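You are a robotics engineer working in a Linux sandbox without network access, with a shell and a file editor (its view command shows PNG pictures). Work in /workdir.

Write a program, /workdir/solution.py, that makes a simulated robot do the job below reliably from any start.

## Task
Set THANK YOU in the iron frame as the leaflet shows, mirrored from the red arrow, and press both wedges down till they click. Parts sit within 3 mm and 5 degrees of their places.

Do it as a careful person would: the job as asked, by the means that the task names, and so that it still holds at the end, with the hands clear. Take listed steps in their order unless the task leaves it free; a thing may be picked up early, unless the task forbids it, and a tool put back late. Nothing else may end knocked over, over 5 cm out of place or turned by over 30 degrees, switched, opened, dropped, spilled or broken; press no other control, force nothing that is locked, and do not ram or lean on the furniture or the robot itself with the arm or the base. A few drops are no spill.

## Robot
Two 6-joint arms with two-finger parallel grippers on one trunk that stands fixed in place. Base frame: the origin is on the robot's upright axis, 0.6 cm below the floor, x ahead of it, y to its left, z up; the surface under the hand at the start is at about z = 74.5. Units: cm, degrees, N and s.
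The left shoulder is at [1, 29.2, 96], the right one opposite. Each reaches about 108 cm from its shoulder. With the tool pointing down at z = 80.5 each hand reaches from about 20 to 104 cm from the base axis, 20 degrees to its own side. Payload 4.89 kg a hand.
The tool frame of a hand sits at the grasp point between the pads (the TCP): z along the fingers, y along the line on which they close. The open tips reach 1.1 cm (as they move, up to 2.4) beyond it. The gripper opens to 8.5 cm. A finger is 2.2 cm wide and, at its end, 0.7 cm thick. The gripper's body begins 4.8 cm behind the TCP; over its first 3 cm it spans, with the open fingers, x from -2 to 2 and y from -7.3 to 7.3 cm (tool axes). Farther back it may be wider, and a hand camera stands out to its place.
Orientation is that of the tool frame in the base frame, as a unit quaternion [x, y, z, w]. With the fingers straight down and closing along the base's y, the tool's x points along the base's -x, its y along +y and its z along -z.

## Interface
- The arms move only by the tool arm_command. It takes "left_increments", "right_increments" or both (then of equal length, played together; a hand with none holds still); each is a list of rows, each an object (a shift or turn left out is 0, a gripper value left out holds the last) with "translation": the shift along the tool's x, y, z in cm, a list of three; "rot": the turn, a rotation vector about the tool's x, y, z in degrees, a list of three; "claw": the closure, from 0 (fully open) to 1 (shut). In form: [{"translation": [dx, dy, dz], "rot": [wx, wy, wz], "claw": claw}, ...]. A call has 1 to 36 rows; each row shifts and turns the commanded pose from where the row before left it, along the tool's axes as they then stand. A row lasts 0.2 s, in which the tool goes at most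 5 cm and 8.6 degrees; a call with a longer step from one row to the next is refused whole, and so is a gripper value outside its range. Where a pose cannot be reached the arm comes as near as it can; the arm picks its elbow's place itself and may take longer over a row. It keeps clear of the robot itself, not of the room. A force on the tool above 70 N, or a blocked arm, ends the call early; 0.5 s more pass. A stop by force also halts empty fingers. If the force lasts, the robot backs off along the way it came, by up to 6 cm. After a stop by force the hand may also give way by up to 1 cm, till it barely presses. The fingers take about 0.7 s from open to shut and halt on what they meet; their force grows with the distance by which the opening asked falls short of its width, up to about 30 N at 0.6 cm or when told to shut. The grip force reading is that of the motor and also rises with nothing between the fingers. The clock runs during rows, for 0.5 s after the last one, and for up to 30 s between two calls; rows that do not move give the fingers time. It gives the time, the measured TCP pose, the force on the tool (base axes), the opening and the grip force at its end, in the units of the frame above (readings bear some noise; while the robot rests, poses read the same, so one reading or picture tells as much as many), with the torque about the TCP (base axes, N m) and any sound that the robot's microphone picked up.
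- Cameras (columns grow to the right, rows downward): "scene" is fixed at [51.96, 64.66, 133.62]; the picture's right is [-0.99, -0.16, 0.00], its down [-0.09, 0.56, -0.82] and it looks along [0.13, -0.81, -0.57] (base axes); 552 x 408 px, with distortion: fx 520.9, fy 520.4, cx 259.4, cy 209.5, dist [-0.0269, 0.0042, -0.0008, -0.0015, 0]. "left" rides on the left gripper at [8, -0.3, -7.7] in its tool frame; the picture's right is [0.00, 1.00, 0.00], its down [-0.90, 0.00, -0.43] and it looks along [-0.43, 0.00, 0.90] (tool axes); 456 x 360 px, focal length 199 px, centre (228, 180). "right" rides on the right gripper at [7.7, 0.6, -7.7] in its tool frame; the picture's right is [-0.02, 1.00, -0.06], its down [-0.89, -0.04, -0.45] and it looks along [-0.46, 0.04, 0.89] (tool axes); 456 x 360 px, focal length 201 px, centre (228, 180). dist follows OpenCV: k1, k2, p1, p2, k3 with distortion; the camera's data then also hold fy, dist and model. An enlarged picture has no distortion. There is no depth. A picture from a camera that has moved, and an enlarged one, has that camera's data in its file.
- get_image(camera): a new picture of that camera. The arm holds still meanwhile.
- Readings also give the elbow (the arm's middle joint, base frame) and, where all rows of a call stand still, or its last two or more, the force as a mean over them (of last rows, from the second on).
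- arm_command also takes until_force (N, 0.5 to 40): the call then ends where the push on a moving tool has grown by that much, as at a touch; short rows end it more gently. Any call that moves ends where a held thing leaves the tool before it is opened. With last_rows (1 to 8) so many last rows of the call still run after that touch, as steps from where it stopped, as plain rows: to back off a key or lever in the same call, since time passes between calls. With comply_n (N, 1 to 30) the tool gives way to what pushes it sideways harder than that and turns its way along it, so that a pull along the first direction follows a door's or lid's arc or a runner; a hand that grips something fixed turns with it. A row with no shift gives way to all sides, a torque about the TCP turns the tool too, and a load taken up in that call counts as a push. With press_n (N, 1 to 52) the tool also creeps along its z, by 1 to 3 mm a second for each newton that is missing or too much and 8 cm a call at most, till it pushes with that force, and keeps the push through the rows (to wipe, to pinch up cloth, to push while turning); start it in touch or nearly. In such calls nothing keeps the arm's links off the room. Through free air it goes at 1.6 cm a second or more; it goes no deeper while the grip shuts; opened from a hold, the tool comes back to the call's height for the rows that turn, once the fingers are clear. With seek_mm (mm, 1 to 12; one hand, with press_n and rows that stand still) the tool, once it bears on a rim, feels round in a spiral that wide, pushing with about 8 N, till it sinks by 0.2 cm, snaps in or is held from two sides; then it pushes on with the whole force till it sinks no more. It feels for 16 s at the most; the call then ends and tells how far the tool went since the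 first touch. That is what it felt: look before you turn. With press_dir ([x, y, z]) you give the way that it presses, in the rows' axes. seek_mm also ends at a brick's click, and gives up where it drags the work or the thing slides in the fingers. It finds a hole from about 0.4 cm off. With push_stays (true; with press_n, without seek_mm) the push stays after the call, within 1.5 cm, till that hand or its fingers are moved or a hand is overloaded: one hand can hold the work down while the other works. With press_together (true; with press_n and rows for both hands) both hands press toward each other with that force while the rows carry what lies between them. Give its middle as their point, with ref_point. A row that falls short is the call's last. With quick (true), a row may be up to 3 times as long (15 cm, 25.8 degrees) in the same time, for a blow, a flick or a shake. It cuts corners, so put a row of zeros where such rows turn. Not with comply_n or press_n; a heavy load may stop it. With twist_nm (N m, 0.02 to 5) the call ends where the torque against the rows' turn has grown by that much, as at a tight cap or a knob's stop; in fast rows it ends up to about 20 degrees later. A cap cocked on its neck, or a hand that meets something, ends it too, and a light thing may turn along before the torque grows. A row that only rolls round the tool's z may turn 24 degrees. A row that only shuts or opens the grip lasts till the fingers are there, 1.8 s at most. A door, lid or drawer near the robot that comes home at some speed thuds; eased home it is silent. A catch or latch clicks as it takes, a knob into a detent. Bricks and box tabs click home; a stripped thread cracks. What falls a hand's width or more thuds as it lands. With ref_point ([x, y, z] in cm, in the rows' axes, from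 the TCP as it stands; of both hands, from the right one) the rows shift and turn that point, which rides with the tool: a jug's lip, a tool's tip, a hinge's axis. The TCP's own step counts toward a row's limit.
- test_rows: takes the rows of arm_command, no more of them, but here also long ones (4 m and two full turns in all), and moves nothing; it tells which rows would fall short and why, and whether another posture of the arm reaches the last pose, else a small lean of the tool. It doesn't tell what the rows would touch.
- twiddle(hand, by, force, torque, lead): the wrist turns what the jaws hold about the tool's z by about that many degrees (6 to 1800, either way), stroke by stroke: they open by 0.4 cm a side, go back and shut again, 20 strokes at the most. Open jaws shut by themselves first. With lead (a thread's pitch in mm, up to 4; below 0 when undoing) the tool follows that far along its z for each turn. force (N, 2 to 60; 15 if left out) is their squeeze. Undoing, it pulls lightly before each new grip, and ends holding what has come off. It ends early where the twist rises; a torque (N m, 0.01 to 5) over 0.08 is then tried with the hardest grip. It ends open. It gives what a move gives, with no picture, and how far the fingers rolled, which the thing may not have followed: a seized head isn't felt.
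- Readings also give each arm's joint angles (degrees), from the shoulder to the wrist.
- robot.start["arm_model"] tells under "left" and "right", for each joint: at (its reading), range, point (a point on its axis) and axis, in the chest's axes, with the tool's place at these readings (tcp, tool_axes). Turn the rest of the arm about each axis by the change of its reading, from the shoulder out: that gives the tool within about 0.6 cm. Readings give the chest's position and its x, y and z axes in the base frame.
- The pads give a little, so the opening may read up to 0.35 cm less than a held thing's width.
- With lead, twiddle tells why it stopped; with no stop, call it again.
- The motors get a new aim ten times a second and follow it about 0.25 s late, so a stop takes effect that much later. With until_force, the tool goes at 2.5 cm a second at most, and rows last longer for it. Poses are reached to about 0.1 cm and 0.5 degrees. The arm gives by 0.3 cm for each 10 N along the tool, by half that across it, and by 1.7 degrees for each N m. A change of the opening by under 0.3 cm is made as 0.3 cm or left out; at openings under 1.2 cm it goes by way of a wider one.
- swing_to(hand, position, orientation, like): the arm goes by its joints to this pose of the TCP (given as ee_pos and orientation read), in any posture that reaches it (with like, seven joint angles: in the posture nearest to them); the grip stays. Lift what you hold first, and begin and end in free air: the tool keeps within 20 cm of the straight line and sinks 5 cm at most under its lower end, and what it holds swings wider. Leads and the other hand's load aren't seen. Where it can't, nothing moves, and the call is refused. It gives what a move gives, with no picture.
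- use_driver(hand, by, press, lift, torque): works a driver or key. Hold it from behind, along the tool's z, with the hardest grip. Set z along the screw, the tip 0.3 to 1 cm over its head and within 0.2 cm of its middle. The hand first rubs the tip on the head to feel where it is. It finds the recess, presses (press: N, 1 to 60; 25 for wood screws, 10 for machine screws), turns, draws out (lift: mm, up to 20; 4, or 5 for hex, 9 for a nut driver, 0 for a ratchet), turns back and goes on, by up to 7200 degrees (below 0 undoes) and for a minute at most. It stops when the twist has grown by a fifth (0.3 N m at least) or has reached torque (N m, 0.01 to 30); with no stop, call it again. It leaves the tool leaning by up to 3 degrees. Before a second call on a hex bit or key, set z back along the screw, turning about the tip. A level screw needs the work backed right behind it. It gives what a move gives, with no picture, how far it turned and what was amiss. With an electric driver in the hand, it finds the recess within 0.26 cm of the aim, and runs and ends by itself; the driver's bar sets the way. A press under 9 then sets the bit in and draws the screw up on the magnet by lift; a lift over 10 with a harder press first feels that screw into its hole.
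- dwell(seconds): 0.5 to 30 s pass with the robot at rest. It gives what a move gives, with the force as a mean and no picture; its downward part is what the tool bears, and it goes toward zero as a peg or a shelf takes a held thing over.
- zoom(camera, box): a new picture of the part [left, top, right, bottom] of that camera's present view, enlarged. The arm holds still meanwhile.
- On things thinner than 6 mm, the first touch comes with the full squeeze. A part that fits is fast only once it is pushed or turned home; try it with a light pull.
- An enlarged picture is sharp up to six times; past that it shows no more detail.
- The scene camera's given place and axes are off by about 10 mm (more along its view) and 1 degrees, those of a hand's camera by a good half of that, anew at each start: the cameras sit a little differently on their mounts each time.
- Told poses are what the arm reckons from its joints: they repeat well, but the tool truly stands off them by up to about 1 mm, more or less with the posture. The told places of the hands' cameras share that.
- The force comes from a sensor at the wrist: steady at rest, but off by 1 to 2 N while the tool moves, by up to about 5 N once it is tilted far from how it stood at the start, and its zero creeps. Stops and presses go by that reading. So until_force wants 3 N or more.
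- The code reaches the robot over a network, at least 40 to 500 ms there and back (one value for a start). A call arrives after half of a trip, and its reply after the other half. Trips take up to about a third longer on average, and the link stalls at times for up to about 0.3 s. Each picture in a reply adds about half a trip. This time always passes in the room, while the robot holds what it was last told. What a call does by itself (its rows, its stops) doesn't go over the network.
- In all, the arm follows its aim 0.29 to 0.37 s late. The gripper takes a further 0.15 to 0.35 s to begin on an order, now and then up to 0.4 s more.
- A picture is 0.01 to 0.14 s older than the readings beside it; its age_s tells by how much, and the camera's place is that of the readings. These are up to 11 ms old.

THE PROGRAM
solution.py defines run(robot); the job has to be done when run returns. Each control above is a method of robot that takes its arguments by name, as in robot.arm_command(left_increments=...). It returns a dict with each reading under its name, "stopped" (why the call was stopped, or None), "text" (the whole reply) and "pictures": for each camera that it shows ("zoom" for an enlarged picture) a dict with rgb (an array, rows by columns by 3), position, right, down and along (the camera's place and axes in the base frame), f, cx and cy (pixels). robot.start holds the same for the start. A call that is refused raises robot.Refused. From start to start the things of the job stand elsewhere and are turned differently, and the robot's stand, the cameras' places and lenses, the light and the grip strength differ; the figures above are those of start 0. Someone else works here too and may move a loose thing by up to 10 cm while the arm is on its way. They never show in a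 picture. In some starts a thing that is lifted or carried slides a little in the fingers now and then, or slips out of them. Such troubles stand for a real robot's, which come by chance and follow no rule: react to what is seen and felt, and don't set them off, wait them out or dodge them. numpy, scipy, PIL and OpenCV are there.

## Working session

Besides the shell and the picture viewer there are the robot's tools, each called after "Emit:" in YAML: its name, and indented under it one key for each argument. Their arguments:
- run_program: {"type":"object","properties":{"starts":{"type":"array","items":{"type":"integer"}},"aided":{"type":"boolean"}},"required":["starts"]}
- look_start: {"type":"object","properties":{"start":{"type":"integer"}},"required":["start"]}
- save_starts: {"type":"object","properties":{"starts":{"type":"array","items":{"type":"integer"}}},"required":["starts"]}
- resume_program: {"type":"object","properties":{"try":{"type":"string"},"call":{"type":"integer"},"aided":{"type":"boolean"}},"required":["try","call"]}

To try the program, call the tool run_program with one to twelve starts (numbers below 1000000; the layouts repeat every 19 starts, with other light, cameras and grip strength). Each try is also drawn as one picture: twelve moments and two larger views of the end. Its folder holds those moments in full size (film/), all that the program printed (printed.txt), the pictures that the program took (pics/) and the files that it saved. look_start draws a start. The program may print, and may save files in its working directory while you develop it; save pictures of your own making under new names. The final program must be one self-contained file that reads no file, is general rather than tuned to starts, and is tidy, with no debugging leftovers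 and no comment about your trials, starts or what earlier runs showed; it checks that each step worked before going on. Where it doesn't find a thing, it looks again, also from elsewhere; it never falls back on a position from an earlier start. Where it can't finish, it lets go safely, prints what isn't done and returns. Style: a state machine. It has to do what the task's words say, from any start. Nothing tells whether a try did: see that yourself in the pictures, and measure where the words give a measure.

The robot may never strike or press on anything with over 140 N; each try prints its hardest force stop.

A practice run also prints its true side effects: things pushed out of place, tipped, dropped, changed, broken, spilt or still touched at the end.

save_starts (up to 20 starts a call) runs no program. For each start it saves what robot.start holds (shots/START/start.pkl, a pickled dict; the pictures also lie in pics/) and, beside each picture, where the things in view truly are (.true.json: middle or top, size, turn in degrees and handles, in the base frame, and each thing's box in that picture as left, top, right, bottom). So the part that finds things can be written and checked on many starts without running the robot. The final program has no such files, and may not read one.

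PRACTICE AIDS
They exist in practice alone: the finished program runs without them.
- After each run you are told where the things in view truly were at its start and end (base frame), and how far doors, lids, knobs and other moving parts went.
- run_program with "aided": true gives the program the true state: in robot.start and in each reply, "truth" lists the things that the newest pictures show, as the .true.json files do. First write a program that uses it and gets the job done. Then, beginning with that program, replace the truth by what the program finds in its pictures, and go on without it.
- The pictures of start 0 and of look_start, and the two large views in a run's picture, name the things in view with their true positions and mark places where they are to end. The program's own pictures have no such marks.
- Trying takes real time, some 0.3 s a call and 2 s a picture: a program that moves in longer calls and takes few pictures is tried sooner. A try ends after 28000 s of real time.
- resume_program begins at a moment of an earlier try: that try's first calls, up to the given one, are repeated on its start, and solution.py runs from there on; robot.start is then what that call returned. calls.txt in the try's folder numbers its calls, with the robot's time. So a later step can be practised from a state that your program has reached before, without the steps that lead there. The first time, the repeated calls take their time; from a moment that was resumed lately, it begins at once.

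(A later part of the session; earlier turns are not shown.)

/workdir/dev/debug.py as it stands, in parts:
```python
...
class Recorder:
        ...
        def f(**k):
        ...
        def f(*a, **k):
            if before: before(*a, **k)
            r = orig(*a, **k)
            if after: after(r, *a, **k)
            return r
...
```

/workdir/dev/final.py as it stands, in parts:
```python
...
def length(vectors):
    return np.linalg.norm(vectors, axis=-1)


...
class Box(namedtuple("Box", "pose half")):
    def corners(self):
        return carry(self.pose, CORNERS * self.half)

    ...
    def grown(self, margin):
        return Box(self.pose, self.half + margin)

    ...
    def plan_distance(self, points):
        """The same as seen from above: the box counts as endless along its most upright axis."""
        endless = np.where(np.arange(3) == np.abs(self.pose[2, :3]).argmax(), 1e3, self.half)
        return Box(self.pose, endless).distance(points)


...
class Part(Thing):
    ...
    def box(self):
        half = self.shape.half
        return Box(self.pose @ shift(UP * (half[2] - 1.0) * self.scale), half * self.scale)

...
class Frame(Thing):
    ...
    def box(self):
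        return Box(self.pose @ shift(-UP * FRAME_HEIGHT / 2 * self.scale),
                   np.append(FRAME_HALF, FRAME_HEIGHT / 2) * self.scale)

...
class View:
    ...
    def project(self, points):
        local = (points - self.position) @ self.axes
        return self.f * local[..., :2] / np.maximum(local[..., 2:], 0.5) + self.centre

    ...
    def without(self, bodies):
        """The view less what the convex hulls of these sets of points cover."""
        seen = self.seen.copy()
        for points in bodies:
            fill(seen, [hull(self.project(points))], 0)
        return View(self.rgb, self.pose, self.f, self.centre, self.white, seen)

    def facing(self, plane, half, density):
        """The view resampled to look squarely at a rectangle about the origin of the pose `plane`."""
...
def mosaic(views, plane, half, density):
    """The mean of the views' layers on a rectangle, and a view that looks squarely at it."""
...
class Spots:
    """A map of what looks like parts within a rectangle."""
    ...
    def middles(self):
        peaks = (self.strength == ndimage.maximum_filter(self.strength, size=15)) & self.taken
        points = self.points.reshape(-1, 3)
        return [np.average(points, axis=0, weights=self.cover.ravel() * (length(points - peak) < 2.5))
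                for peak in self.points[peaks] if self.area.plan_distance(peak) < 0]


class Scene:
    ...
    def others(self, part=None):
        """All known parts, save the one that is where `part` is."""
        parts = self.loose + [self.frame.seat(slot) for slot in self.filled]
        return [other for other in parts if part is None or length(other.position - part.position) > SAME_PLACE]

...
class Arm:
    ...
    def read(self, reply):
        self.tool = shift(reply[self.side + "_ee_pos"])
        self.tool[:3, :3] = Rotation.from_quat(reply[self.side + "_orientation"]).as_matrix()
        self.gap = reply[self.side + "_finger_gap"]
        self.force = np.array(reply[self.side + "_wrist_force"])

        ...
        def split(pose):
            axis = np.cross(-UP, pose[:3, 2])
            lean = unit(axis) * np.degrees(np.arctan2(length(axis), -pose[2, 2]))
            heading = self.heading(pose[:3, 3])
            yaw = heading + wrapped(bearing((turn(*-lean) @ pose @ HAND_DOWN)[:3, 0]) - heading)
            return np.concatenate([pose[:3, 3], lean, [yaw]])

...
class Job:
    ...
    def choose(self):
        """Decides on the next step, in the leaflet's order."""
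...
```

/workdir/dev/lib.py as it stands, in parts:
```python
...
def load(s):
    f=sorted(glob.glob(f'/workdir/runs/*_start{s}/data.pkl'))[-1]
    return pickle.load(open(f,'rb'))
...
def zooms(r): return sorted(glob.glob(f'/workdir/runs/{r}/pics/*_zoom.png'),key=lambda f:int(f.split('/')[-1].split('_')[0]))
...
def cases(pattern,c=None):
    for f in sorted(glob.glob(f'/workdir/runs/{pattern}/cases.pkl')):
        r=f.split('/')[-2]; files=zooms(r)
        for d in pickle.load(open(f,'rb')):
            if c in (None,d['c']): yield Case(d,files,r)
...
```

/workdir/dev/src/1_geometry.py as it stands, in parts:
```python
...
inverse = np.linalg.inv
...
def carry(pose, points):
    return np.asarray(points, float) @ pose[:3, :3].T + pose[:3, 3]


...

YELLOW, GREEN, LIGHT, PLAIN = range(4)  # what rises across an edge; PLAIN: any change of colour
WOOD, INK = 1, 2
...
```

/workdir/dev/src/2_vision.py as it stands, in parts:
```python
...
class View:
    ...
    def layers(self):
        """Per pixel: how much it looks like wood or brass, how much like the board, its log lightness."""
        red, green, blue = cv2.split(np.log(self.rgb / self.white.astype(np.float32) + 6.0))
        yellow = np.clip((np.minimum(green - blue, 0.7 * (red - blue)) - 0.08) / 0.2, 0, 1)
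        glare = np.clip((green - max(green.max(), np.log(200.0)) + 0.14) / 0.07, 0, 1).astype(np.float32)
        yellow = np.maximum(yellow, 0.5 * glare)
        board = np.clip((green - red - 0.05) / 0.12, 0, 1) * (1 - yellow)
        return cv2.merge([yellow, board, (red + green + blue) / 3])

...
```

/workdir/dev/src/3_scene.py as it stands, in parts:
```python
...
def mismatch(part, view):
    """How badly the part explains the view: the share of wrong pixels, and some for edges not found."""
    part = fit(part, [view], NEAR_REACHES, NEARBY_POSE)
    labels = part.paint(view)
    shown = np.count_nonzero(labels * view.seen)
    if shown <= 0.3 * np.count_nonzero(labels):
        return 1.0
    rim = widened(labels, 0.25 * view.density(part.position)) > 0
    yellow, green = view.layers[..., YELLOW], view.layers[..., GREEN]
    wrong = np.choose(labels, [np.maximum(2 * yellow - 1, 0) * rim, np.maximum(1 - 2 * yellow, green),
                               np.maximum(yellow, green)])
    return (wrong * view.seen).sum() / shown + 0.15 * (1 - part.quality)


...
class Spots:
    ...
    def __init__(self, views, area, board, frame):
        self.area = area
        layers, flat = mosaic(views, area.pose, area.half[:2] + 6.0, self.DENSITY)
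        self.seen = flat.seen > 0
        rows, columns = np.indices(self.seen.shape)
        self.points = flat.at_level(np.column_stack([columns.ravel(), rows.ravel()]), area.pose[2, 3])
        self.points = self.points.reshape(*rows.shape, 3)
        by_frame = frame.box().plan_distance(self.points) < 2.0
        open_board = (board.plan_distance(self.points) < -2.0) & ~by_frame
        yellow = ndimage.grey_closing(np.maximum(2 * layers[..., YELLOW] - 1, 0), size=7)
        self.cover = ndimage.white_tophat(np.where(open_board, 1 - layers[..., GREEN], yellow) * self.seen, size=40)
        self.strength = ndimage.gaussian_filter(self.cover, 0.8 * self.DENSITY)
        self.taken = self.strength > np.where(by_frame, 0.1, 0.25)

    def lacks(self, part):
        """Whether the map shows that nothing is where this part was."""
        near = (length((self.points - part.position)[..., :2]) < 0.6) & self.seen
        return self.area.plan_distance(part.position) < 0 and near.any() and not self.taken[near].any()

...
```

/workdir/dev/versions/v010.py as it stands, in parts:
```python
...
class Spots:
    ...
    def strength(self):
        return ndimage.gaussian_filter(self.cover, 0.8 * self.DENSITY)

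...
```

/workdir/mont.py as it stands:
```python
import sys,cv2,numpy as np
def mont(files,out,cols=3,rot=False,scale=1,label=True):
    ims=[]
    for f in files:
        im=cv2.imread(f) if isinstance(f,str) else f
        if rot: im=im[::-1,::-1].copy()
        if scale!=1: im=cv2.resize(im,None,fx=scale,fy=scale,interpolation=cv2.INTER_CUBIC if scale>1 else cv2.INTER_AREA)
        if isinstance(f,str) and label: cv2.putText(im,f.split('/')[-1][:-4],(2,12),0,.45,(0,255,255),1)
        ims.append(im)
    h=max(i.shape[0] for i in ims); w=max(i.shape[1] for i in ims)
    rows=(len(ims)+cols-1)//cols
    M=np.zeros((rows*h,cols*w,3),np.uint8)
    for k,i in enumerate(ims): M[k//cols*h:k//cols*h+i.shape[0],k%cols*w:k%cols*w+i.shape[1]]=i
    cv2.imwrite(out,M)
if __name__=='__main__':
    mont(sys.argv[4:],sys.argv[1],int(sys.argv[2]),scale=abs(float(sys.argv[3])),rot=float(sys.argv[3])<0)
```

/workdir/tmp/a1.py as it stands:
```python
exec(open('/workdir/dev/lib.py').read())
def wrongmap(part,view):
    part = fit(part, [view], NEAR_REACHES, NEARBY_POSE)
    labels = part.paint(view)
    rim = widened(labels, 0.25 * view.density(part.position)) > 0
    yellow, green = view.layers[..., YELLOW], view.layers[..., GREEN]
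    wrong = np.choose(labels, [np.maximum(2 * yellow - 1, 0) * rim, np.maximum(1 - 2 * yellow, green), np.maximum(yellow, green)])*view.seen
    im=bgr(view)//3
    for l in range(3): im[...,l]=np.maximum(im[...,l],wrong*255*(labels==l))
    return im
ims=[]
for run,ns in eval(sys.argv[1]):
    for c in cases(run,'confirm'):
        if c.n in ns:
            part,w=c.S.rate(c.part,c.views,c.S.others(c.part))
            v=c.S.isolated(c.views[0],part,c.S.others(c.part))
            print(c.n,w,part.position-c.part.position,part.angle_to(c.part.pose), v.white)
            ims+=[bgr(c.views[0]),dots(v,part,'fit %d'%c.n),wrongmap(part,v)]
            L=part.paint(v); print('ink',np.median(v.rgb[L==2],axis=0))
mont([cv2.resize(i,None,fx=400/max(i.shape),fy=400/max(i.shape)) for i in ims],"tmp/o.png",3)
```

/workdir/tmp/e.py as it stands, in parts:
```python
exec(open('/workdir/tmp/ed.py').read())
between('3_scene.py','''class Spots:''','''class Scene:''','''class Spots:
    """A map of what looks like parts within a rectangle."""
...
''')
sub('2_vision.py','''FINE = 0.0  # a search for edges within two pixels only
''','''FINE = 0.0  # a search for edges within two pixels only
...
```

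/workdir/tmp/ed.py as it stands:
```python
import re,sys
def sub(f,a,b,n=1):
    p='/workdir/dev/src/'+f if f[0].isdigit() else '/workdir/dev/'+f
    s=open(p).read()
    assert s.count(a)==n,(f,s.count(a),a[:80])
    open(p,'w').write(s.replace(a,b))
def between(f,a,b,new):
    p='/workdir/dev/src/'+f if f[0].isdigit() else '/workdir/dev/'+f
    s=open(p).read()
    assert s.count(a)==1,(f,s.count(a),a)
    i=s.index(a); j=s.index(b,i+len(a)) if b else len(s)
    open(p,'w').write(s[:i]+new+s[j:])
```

View /workdir/tmp/o.png

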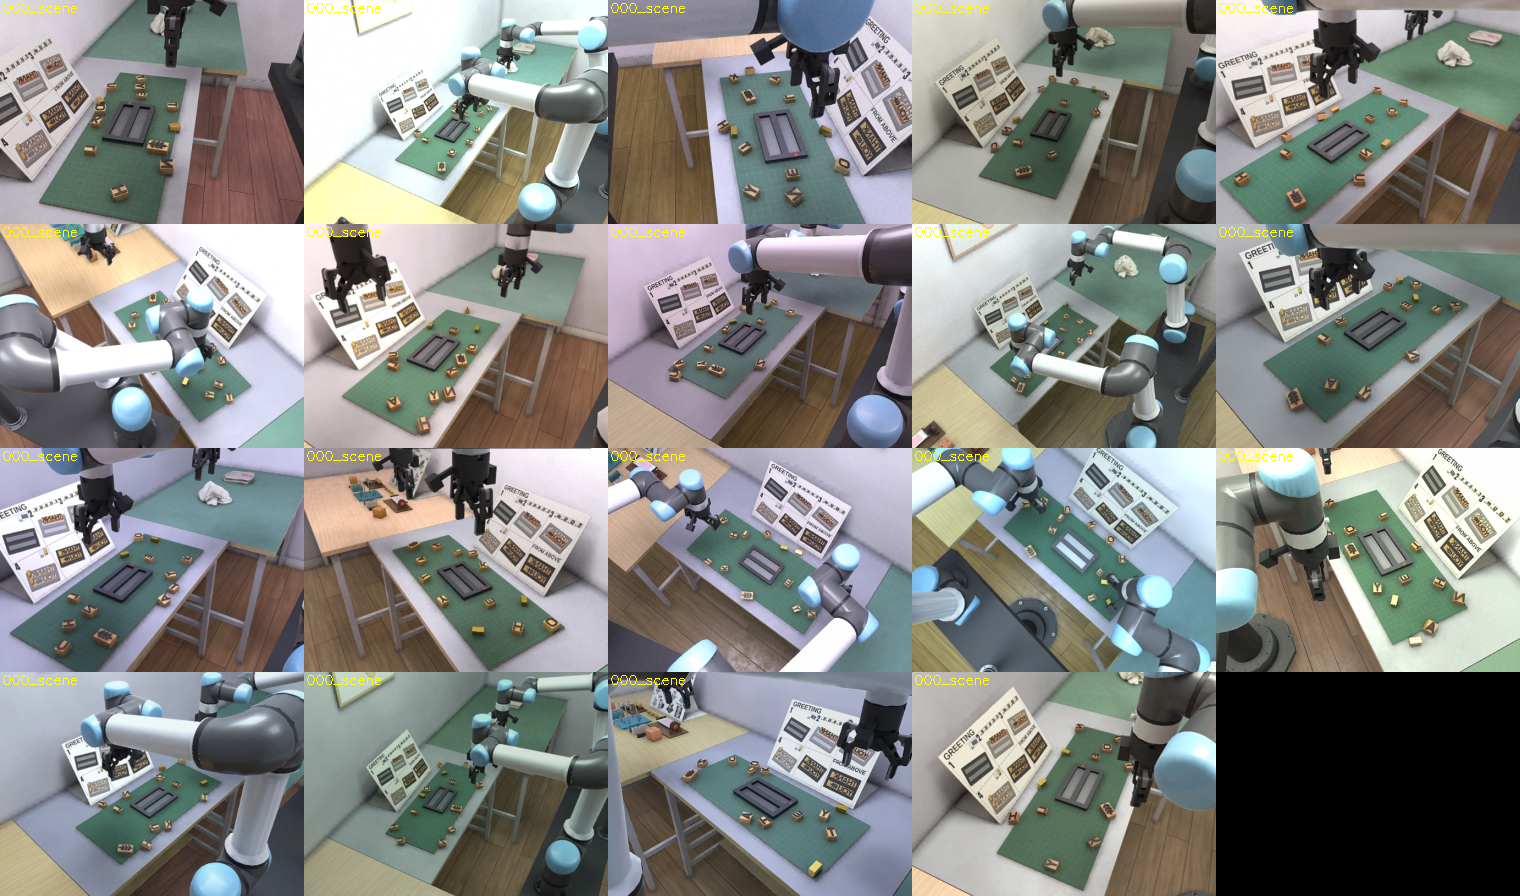

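```bash
cd /workdir; cat > tmp/a3.py <<'E'
exec(open('/workdir/dev/lib.py').read())
ims=[]
for run,ns in eval(sys.argv[1]):
  for c in cases(run,'stock'):
    if c.n in ns:
        area=Box(*c.area); views=[v.without([c.S.leaflet.corners()[1::2]]) for v in c.views]
        sp=Spots(views,area,c.S.board,c.S.frame)
        fl=[v.facing(area.pose,area.half[:2]+6,4.0) for v in views]
        rgb=sum(f.rgb*f.seen[...,None] for f in fl)/np.maximum(sum(f.seen for f in fl),1)[...,None]
        a=rgb[...,::-1].astype(np.uint8)
        layers,_=mosaic(views,area.pose,area.half[:2]+6,4.0)
        y=cv2.cvtColor((layers[...,0]*255).astype(np.uint8),cv2.COLOR_GRAY2BGR)
        b=cv2.cvtColor((sp.cover*255).astype(np.uint8),cv2.COLOR_GRAY2BGR); b[...,0]=np.where(sp.taken,255,0)
        for m in sp.middles(): cv2.circle(b,tuple(fl[0].project(m).astype(int)),3,(0,0,255),-1)
        ims+=[a,y,b]
mont([cv2.resize(i,None,fx=330/max(i.shape),fy=330/max(i.shape)) for i in ims],"tmp/o.png",6 if len(ims)>9 else 3)
E
python3 tmp/a3.py "[('024_start31',(145,158,175,177,209,241)),('024_start20',(60,97))]"
```

```text
(no output)
```

View /workdir/tmp/o.png

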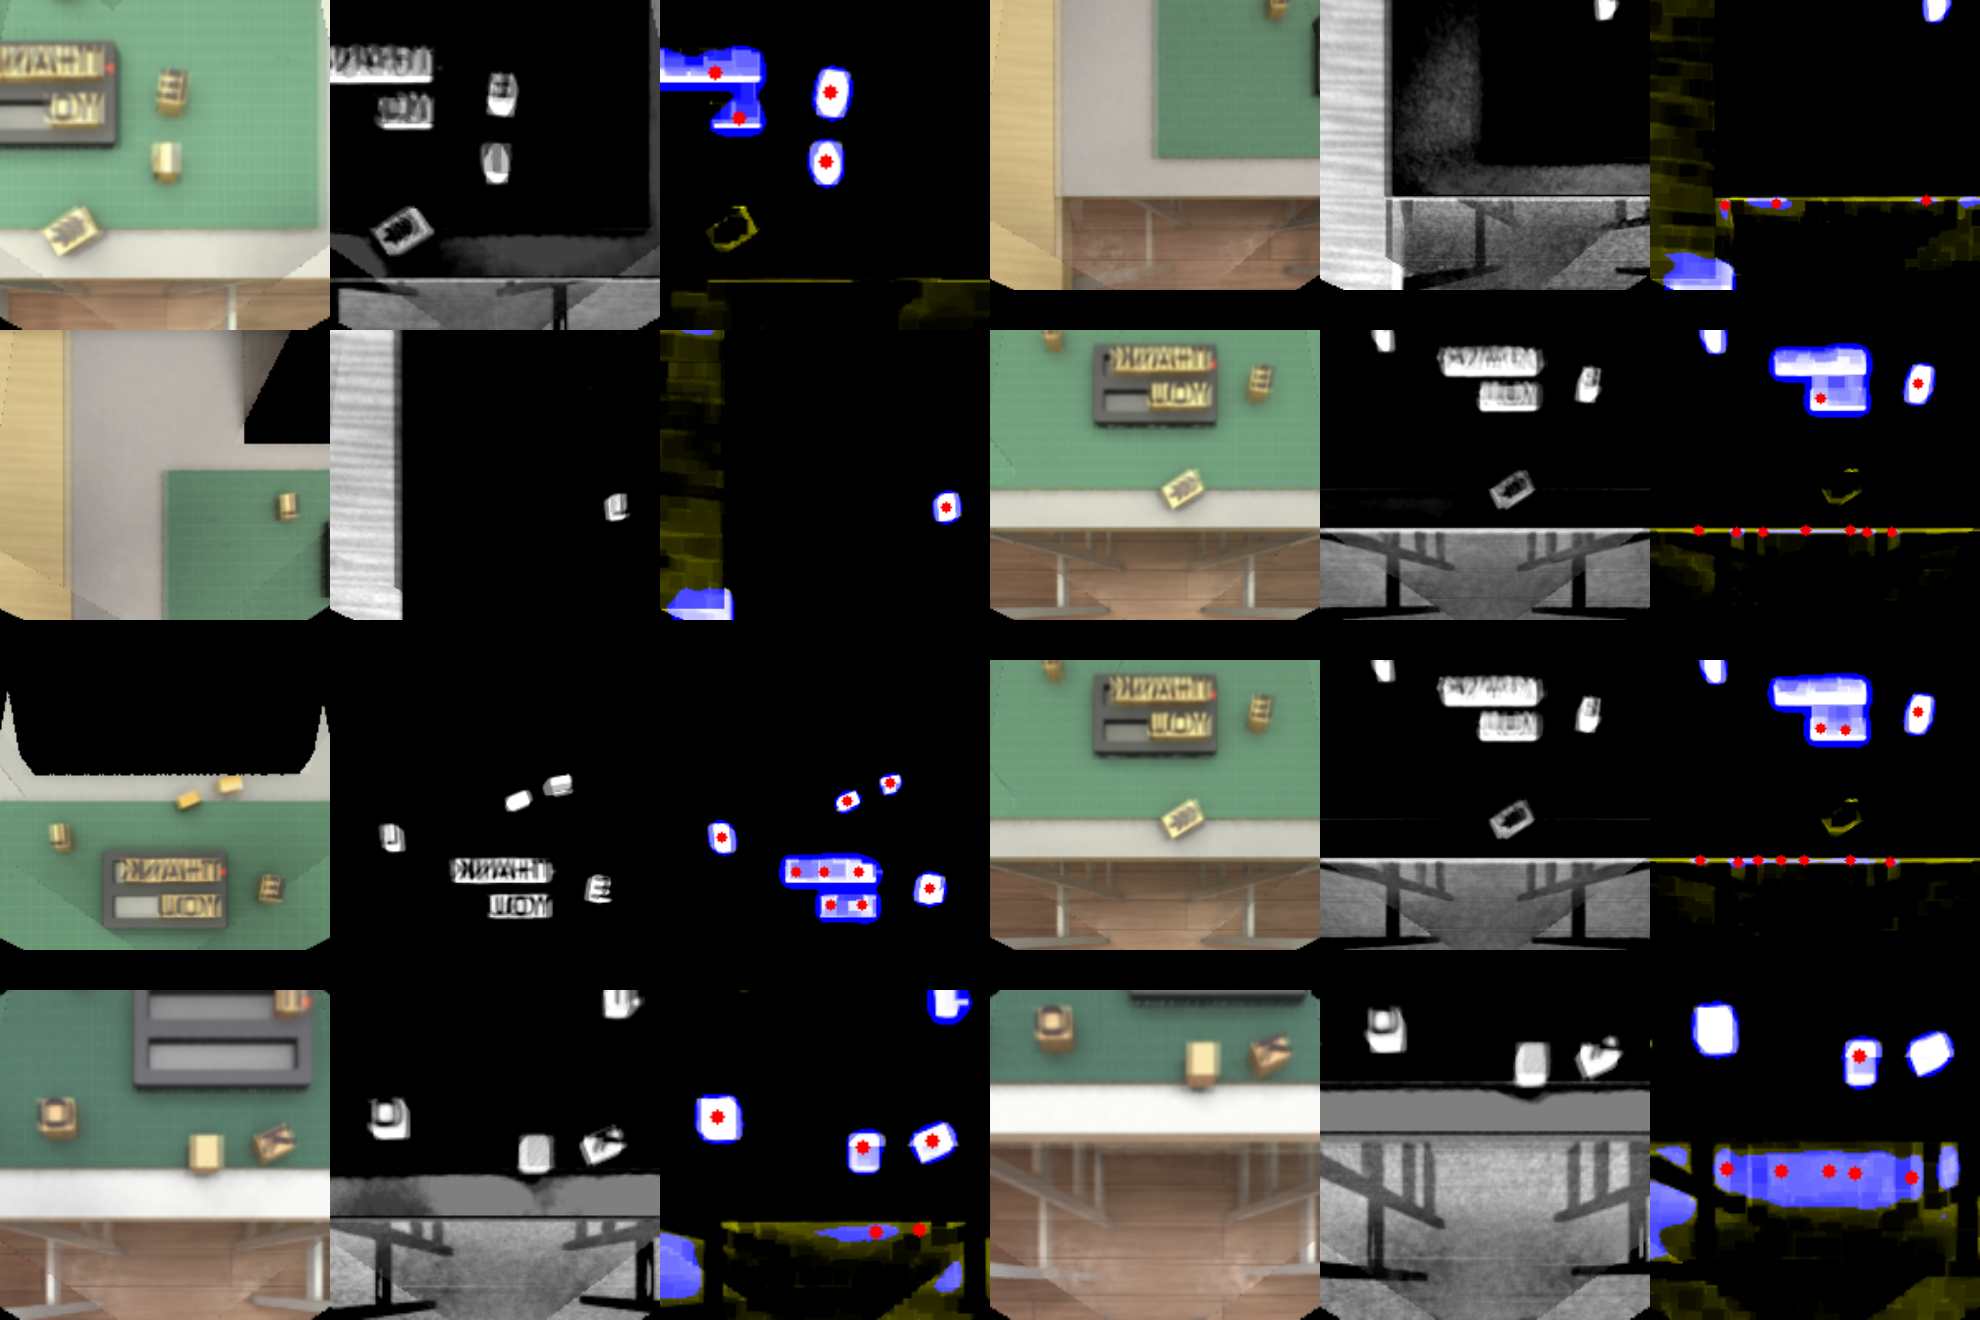

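```bash
cd /workdir; cp -r dev/src dev/src_024; cat > tmp/spots_eval.py <<'E'
exec(open('/workdir/dev/lib.py').read())
if len(sys.argv)>2: exec(open(sys.argv[2]).read())
from multiprocessing import Pool
def one(run):
    out=[]
    st,calls=pickle.load(open(f'runs/{run}/record.pkl','rb'))
    if sum(m=='zoom' for m,k,r in calls)!=len(zooms(run)): return out
    C=list(cases(run))
    for i,c in enumerate(C):
        if c.c!='stock': continue
        nxt=next((d for d in C[i+1:] if d.c not in('recognise',)),None)
        if nxt is None: continue
        area=Box(*c.area); views=[v.without([c.S.leaflet.corners()[1::2]]) for v in c.views]
        t=time.time(); sp=Spots(views,area,c.S.board,c.S.frame); t=time.time()-t
        parts=nxt.S.others()
        if run=='024_start31' and c.n>=145: parts=[p for p in parts if p.kind!='sprig']+[p for p in next(d for d in C if d.n==145).S.loose]
        if run=='024_start20' and c.n>=58:
            parts=[p for p in parts if c.S.board.plan_distance(p.position)<4]
        for p in parts:
            near=(length((sp.points-p.position)[...,:2])<0.6)&sp.seen
            if area.plan_distance(p.position)<0 and near.any():
                out.append(('part',run,c.n,p.kind,float(sp.strength[near].max()),bool(sp.taken[near].any()),float(c.S.board.plan_distance(p.position)),float(c.S.frame.box().plan_distance(p.position))))
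        covers=[p.box().grown(0.4).corners() for p in parts]
        sp=Spots([v.without(covers) for v in views],area,c.S.board,c.S.frame)
        for m in sp.middles():
            near=(length((sp.points-m)[...,:2])<1.0)
            out.append(('false',run,c.n,c.by,float(sp.strength[near].max()),m.round(1),float(c.S.board.plan_distance(m)),t))
        del c.__dict__['views']
    return out
runs=[f.split('/')[-2] for f in sorted(glob.glob(f'runs/{sys.argv[1]}/cases.pkl'))]
with Pool(2) as P: R=sum(P.map(one,runs,1),[])
pa=[r for r in R if r[0]=='part']; fa=[r for r in R if r[0]=='false']
print(len(pa),'parts; missed',sum(not r[5] for r in pa),'; false',len(fa), 'off board >4:',sum(r[6]>4 for r in fa))
f=lambda r:print(*['%.2f'%x if isinstance(x,float) else x for x in r])
for r in sorted([r for r in pa if r[7]>2],key=lambda r:r[4])[:12]: f(r)
for r in sorted([r for r in pa if r[7]<=2],key=lambda r:r[4])[:4]: f(r)
print(Counter(r[1] for r in fa))
for r in sorted(fa,key=lambda r:r[6])[:25]: f(r)
E
time python3 tmp/spots_eval.py '0[12]*'
```

```text
1161 parts; missed 6 ; false 160 off board >4: 153
part 024_start31 177 sprig 0.06 False 0.57 10.02
part 024_start31 145 sprig 0.08 False 0.57 10.04
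part 024_start31 241 sprig 0.10 False 0.57 10.02
part 017_start13 22 sprig 0.14 False 0.06 10.37
part 014_start8 22 A 0.22 False -0.98 9.64
part 018_start26 120 wedge 0.23 False 17.30 40.50
part 017_start18 22 A 0.26 True -0.44 16.86
part 014_start1 22 H 0.29 True -0.96 7.89
part 024_start31 22 sprig 0.33 True 0.57 10.02
part 014_start0 22 N 0.33 True -0.38 11.18
part 014_start8 22 N 0.33 True -0.01 17.40
part 024_start31 22 O 0.35 True 2.89 28.52
part 011_start4 110 sprig 0.32 True -11.90 -3.21
part 011_start4 122 sprig 0.34 True -11.90 -3.21
part 011_start4 133 sprig 0.35 True -11.88 -3.21
part 011_start4 152 sprig 0.36 True -11.99 -3.21
Counter({'018_start26': 52, '024_start20': 29, '014_start5': 26, '024_start31': 25, '018_start29': 14, '014_start6': 4, '014_start8': 3, '018_start33': 2, '018_start36': 2, '024_start22': 2, '024_start21': 1})
false 018_start26 268 search 0.97 [ 69.4 -11.2  75.9] -13.74 0.01
false 018_start29 102 recover 0.22 [64.4 12.6 76. ] -11.31 0.01
false 018_start29 121 search 0.24 [64.2 12.8 76. ] -11.20 0.01
false 018_start26 268 search 0.85 [ 74.5 -26.5  75.9] -2.82 0.01
false 024_start20 97 recover 0.85 [62.8  6.5 75.8] -2.07 0.01
false 024_start20 60 recover 0.78 [62.6  6.5 75.8] -1.81 0.01
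false 024_start20 87 recover 0.70 [62.5  6.5 75.8] -1.75 0.01
false 024_start31 290 search 0.28 [49.2  1.3 75.8] 6.92 0.01
false 024_start31 220 search 0.26 [49.4  2.2 75.8] 6.94 0.01
false 024_start31 177 search 0.26 [49.5  2.6 75.8] 6.94 0.01
false 024_start31 241 search 0.29 [49.4  2.4 75.8] 6.95 0.01
false 024_start31 241 search 0.27 [ 45.5 -13.1  75.8] 6.98 0.01
false 024_start31 158 search 0.27 [49.3  1.9 75.8] 6.98 0.01
false 024_start31 241 search 0.28 [ 43.7 -19.9  75.8] 6.99 0.01
false 024_start31 177 search 0.27 [ 45.4 -13.3  75.8] 7.02 0.01
false 024_start31 177 search 0.27 [ 43.7 -19.7  75.8] 7.05 0.01
false 024_start31 241 search 0.26 [46.2 -9.7 75.8] 7.09 0.01
false 024_start31 241 search 0.29 [47.  -6.3 75.8] 7.13 0.01
false 024_start31 177 search 0.27 [46.9 -6.8 75.8] 7.16 0.01
false 024_start31 177 search 0.28 [ 42.9 -22.2  75.8] 7.22 0.01
false 024_start31 241 search 0.29 [ 42.  -25.6  75.8] 7.30 0.01
false 024_start31 241 search 0.34 [47.6 -3.2 75.8] 7.32 0.01
false 024_start31 177 search 0.28 [ 41.9 -25.8  75.8] 7.33 0.01
false 024_start31 177 search 0.32 [47.7 -2.9 75.8] 7.34 0.01
false 024_start22 80 recover 0.29 [ 41.8 -15.7  76. ] 7.45 0.01
real	0m9.913s
user	0m16.425s
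sys	0m0.733s
```

```bash
cd /workdir; cat > tmp/e1.py <<'E'
exec(open('/workdir/tmp/ed.py').read())
sub('2_vision.py','''        """Per pixel: how much it looks like wood or brass, how much like the board, its log lightness."""''',
'''        """Per pixel: how much it looks like wood or brass, and like the board; its log lightness and warmth."""''')
sub('2_vision.py','return cv2.merge([yellow, board, (red + green + blue) / 3])','return cv2.merge([yellow, board, (red + green + blue) / 3, red - blue])')
sub('1_geometry.py','YELLOW, GREEN, LIGHT, PLAIN = range(4)  # what rises across an edge; PLAIN: any change of colour',
'YELLOW, GREEN, LIGHT, WARMTH = range(4)  # the layers of a picture\nPLAIN = 4                                # an edge with any change of colour, not a rise in one layer')
between('3_scene.py','''        yellow = ndimage.grey_closing(''','''    def lacks''','''        warmth = layers[..., WARMTH][tuple(ndimage.distance_transform_edt(~self.seen, return_indices=True)[1])]
        by_edge = np.abs(carry(inverse(board.pose), self.points)) > board.half - 2.0
        ground = np.maximum(*(ndimage.median_filter(warmth, size) * by_edge[..., axis]
                              for axis, size in enumerate(((1, 57), (57, 1)))))
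        warm = np.clip((warmth - np.maximum(ground, 0.0) - 0.06) / 0.1, 0, 1) * (ground < 0.15)
        wood = ndimage.grey_closing(np.where(by_frame, np.maximum(2 * layers[..., YELLOW] - 1, 0), warm), size=7)
        self.cover = ndimage.white_tophat(np.where(open_board, 1 - layers[..., GREEN], wood) * self.seen, size=40)
        self.strength = ndimage.gaussian_filter(self.cover, 0.8 * self.DENSITY)
        self.taken = self.strength > np.where(by_frame, 0.1, 0.3)

''')
E
python3 tmp/e1.py; time python3 tmp/spots_eval.py '0[12]*';  python3 tmp/a3.py "[('024_start31',(145,158,175,177,209,241)),('024_start20',(60,97))]"
```

```text
1161 parts; missed 19 ; false 27 off board >4: 17
part 018_start26 120 wedge 0.00 False 17.30 40.50
part 014_start1 22 N 0.01 False 1.50 9.80
part 024_start31 123 wedge 0.02 False 2.06 10.52
part 024_start31 69 wedge 0.03 False 2.06 10.54
part 024_start20 22 N 0.03 False 1.60 9.84
part 017_start15 22 Y 0.04 False 2.22 12.22
part 013_start12 22 wedge 0.10 False 1.88 10.38
part 017_start13 22 K 0.10 False 1.47 9.28
part 014_start2 22 wedge 0.15 False 0.73 8.30
part 024_start31 85 wedge 0.16 False 2.06 10.53
part 024_start31 78 wedge 0.16 False 2.06 10.53
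part 024_start23 22 Y 0.17 False 1.42 9.22
part 011_start4 110 sprig 0.32 True -11.90 -3.21
part 011_start4 122 sprig 0.34 True -11.90 -3.21
part 011_start4 133 sprig 0.35 True -11.88 -3.21
part 011_start4 152 sprig 0.36 True -11.99 -3.21
Counter({'024_start23': 9, '024_start20': 6, '018_start26': 3, '018_start29': 3, '024_start21': 3, '014_start5': 2, '024_start31': 1})
false 018_start26 268 search 0.97 [ 69.4 -11.2  75.9] -13.74 0.07
false 018_start29 102 recover 0.22 [64.4 12.6 76. ] -11.31 0.05
false 018_start29 121 search 0.24 [64.2 12.8 76. ] -11.20 0.07
false 018_start26 268 search 0.87 [ 74.5 -26.7  75.9] -2.63 0.07
false 024_start20 60 recover 0.98 [61.9  6.3 75.8] -1.09 0.05
false 024_start20 87 recover 0.98 [61.9  6.3 75.8] -1.08 0.05
false 024_start20 97 recover 0.98 [61.6  6.3 75.8] -0.81 0.05
false 024_start21 22 survey 0.31 [81.2  6.9 76.7] 0.80 0.16
false 024_start21 22 survey 0.32 [80.9  3.6 76.7] 0.81 0.16
false 024_start21 22 survey 0.36 [81.8 12.3 76.7] 0.82 0.16
false 014_start5 127 recover 0.48 [ 23.5 -42.7  75.1] 7.97 0.05
false 014_start5 110 recover 0.48 [ 23.5 -42.7  75.1] 8.01 0.05
false 024_start20 60 recover 0.54 [48.8 21.2 75.8] 8.09 0.05
false 024_start23 96 recover 0.44 [ 42.2 -18.5  75.8] 8.21 0.04
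false 024_start23 112 recover 0.49 [ 42.1 -18.5  75.8] 8.28 0.05
false 024_start23 88 recover 0.53 [ 42.1 -18.6  75.8] 8.29 0.04
false 024_start20 206 search 0.67 [49.4 18.1 75.8] 8.30 0.07
false 024_start20 206 search 0.63 [ 57.  -13.2  75.8] 8.31 0.07
false 024_start23 104 recover 0.52 [ 42.  -18.6  75.8] 8.31 0.04
false 024_start23 128 recover 0.55 [ 42.  -18.6  75.8] 8.33 0.05
false 024_start23 81 recover 0.50 [ 42.  -18.5  75.8] 8.37 0.04
false 024_start23 73 recover 0.47 [ 42.  -18.3  75.8] 8.39 0.05
false 024_start23 136 recover 0.46 [ 42.  -18.5  75.8] 8.40 0.05
false 024_start23 120 recover 0.60 [ 41.8 -18.6  75.8] 8.52 0.05
false 024_start31 177 search 0.36 [ 39.7 -28.2  75.8] 8.83 0.07
real	0m19.915s
user	0m35.458s
sys	0m0.686s
```

View /workdir/tmp/o.png

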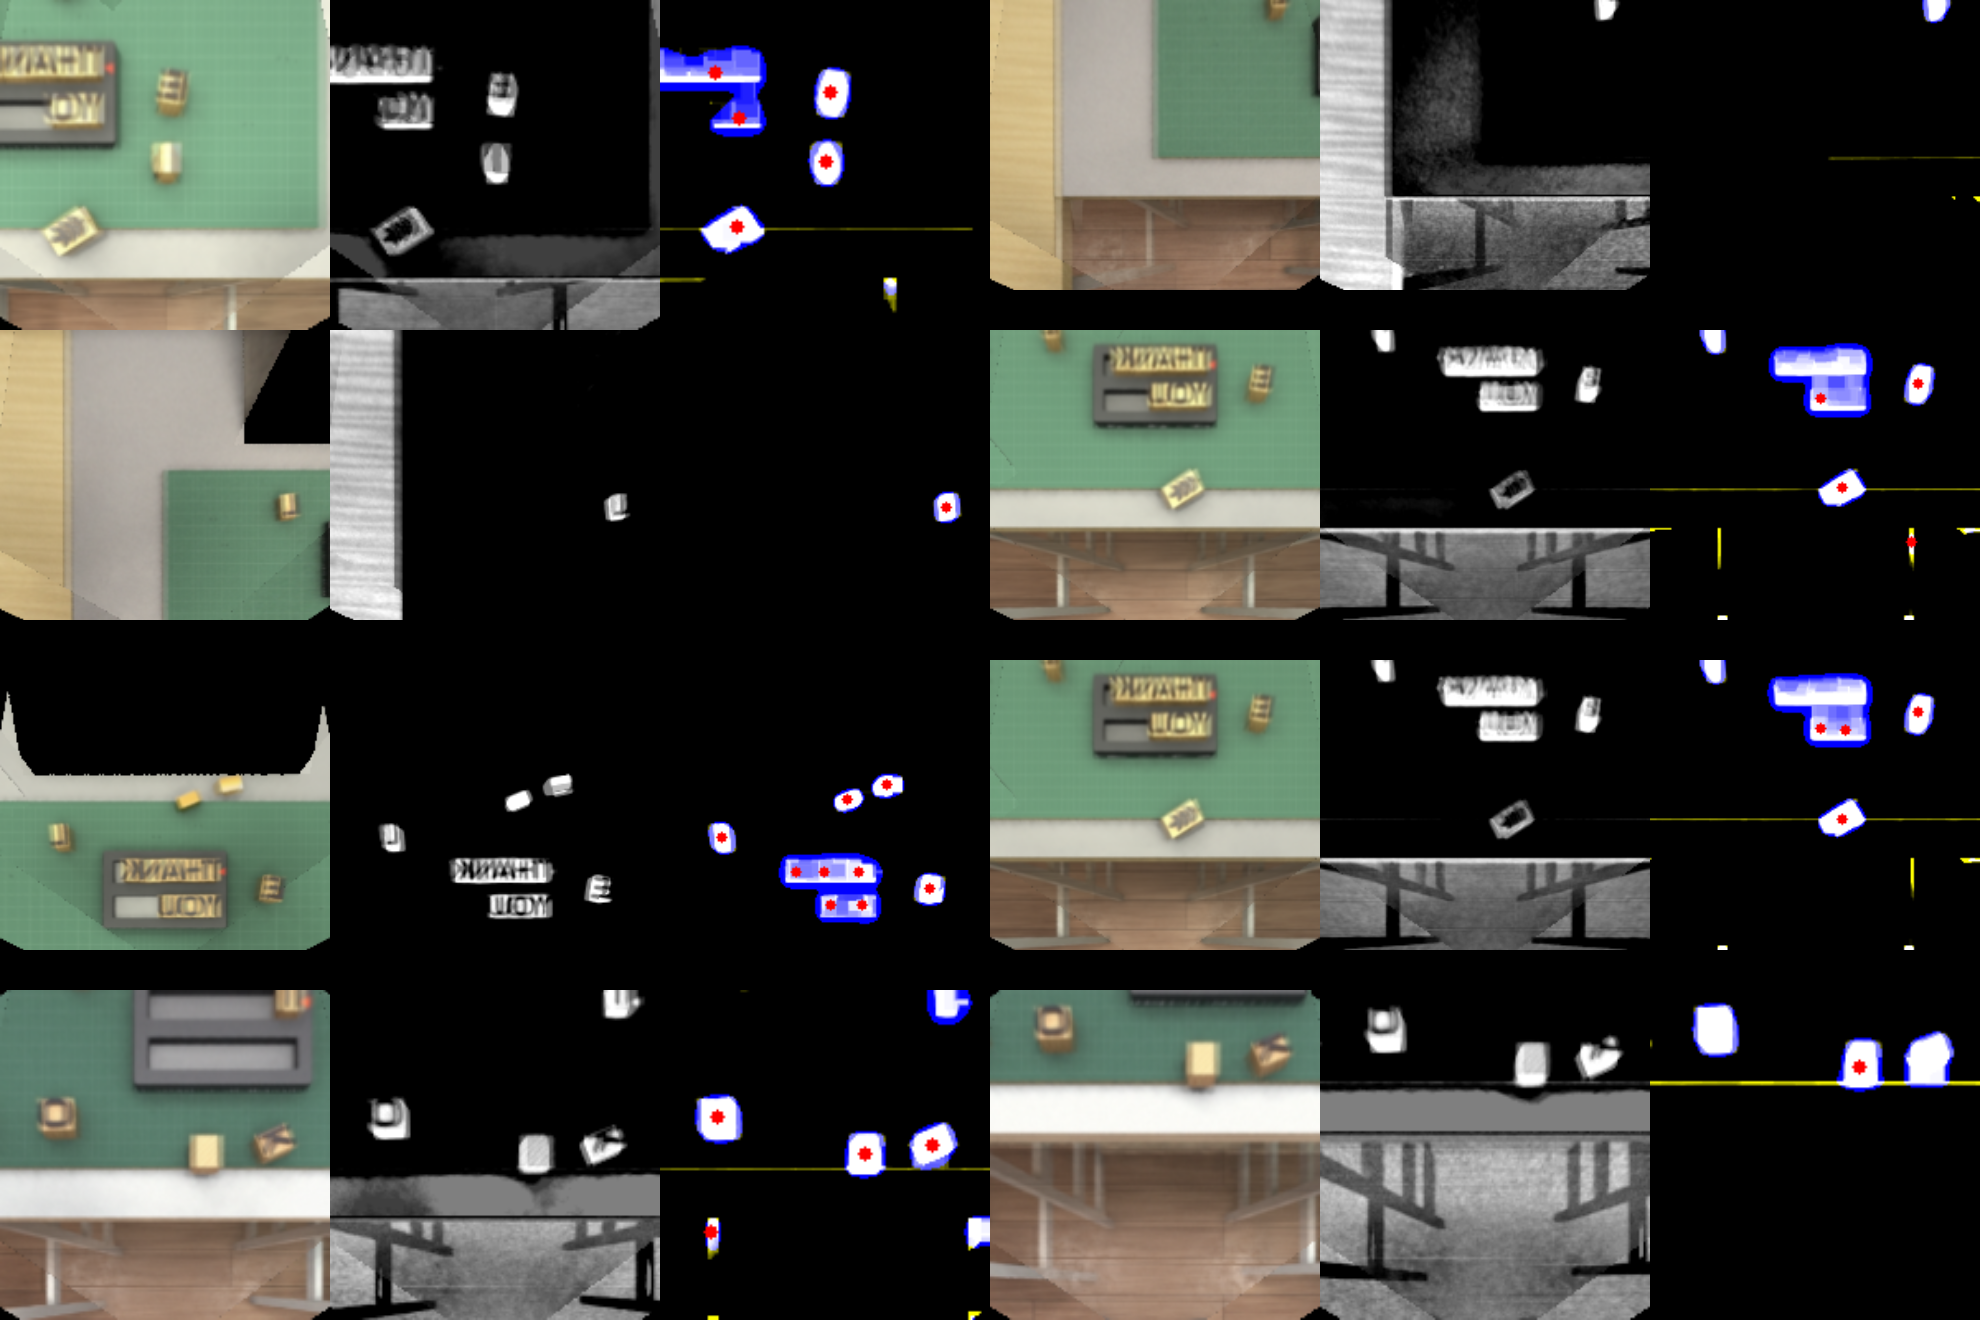

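```bash
cd /workdir; sed -i 's/enumerate(((1, 57), (57, 1)))/enumerate(((57, 1), (1, 57)))/' dev/src/3_scene.py; time python3 tmp/spots_eval.py '0[12]*'
```

```text
1161 parts; missed 1 ; false 7 off board >4: 0
part 018_start26 120 wedge 0.00 False 17.30 40.50
part 018_start29 22 A 0.46 True 1.71 10.77
part 018_start29 22 T 0.47 True 1.52 10.58
part 014_start0 22 wedge 0.68 True 0.00 7.49
part 014_start0 22 O 0.74 True -1.98 5.51
part 018_start29 94 wedge 0.76 True -4.74 20.95
part 018_start30 61 wedge 0.79 True -4.34 14.91
part 024_start25 22 wedge 0.80 True -6.71 12.20
part 013_start4 22 wedge 0.80 True 1.82 10.13
part 014_start6 22 wedge 0.81 True -6.75 12.21
part 013_start4 22 wedge 0.81 True -1.27 7.41
part 011_start4 22 wedge 0.81 True -1.24 7.44
part 011_start4 110 sprig 0.32 True -11.90 -3.21
part 011_start4 122 sprig 0.34 True -11.90 -3.21
part 011_start4 133 sprig 0.35 True -11.88 -3.21
part 011_start4 152 sprig 0.36 True -11.99 -3.21
Counter({'024_start20': 3, '018_start26': 2, '018_start29': 2})
false 018_start26 268 search 0.97 [ 69.4 -11.2  75.9] -13.74 0.07
false 018_start29 102 recover 0.22 [64.4 12.6 76. ] -11.31 0.05
false 018_start29 121 search 0.24 [64.2 12.8 76. ] -11.20 0.07
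false 018_start26 268 search 0.87 [ 74.5 -26.7  75.9] -2.63 0.07
false 024_start20 60 recover 0.98 [61.9  6.3 75.8] -1.09 0.05
false 024_start20 87 recover 0.98 [61.9  6.3 75.8] -1.08 0.04
false 024_start20 97 recover 0.98 [61.6  6.3 75.8] -0.82 0.05
real	0m19.141s
user	0m34.206s
sys	0m0.616s
```

```bash
cd /workdir; cat > tmp/e1.py <<'E'
exec(open('/workdir/tmp/ed.py').read())
sub('3_scene.py','enumerate(((57, 1), (1, 57)))','enumerate(((81, 1), (1, 81)))')
sub('3_scene.py','ndimage.median_filter(warmth, size)','ndimage.percentile_filter(warmth, 40, size)')
between('3_scene.py','''    yellow, green = view.layers[..., YELLOW], view.layers[..., GREEN]
    wrong''','''    return (wrong''','''    yellow, green, light, _ = cv2.split(view.layers)
    lit = np.clip((light - light[labels > 0].max() + 1.5) / 0.4, 0, 1)  # dark ink may mirror the green board
    wrong = np.choose(labels, [np.maximum(2 * yellow - 1, 0) * rim, np.maximum(1 - 2 * yellow, green),
                               np.maximum(yellow, green * lit)])
''')
E
python3 tmp/e1.py; python3 tmp/spots_eval.py '0[12]*' | head -22; python3 tmp/a1.py "[('024_start23',(69,)),('024_start25',(70,)),('024_start31',(74,141,148))]"; sed -i 's/np.maximum(yellow, green)\])/np.maximum(yellow, green*lit)])/; s/    yellow, green = view.layers.*/    yellow, green, light, _ = cv2.split(view.layers); lit = np.clip((light - light[labels > 0].max() + 1.5) \/ 0.4, 0, 1)/' tmp/a1.py;  python3 tmp/a1.py "[('024_start25',(70,)),('024_start31',(74,141,148))]" >/dev/null
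```

```text
1161 parts; missed 1 ; false 22 off board >4: 15
part 018_start26 120 wedge 0.00 False 17.30 40.50
part 018_start29 94 wedge 0.76 True -4.74 20.95
part 018_start30 61 wedge 0.79 True -4.34 14.91
part 024_start25 22 wedge 0.80 True -6.71 12.20
part 014_start6 22 wedge 0.81 True -6.75 12.21
part 013_start4 22 wedge 0.81 True -1.27 7.41
part 011_start4 22 wedge 0.81 True -1.24 7.44
part 024_start23 22 wedge 0.82 True -1.25 7.44
part 017_start5 80 wedge 0.83 True -5.47 8.63
part 014_start3 22 wedge 0.83 True -1.76 23.42
part 018_start28 22 wedge 0.83 True -12.50 12.99
part 018_start30 22 wedge 0.83 True -4.34 14.93
part 011_start4 110 sprig 0.32 True -11.90 -3.21
part 011_start4 122 sprig 0.34 True -11.90 -3.21
part 011_start4 133 sprig 0.35 True -11.88 -3.21
part 011_start4 152 sprig 0.36 True -11.99 -3.21
Counter({'014_start5': 6, '024_start31': 5, '018_start26': 4, '018_start29': 4, '024_start20': 3})
false 018_start26 268 search 0.97 [ 69.4 -11.2  75.9] -13.74 0.07
false 018_start29 102 recover 0.22 [64.4 12.6 76. ] -11.31 0.05
false 018_start29 121 search 0.24 [64.2 12.8 76. ] -11.20 0.09
false 018_start26 268 search 0.87 [ 74.5 -26.7  75.9] -2.63 0.07
69 0.07510231000303413 [-0.1  -0.1  -0.08] 0.0017825278114044917 [1.05 0.98 0.97]
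ink [33.52 39.53 32.2 ]
70 0.13500262012620678 [-0.04  0.07  0.01] 0.39637873933625384 [1.04 1.   0.96]
ink [27.68 32.94 24.91]
74 0.06233544035991054 [0.01 0.09 0.02] 0.0574144706421988 [1.02 1.02 0.96]
ink [40.19 48.69 40.47]
141 0.2618324377200343 [-0.06 -0.24  0.05] 0.3812209220849327 [1.02 1.02 0.96]
ink [134.6  121.1   75.64]
148 0.08497715710241592 [ 0.03 -0.03  0.04] 0.4056925178671375 [1.02 1.02 0.96]
ink [40.56 42.67 35.57]
```

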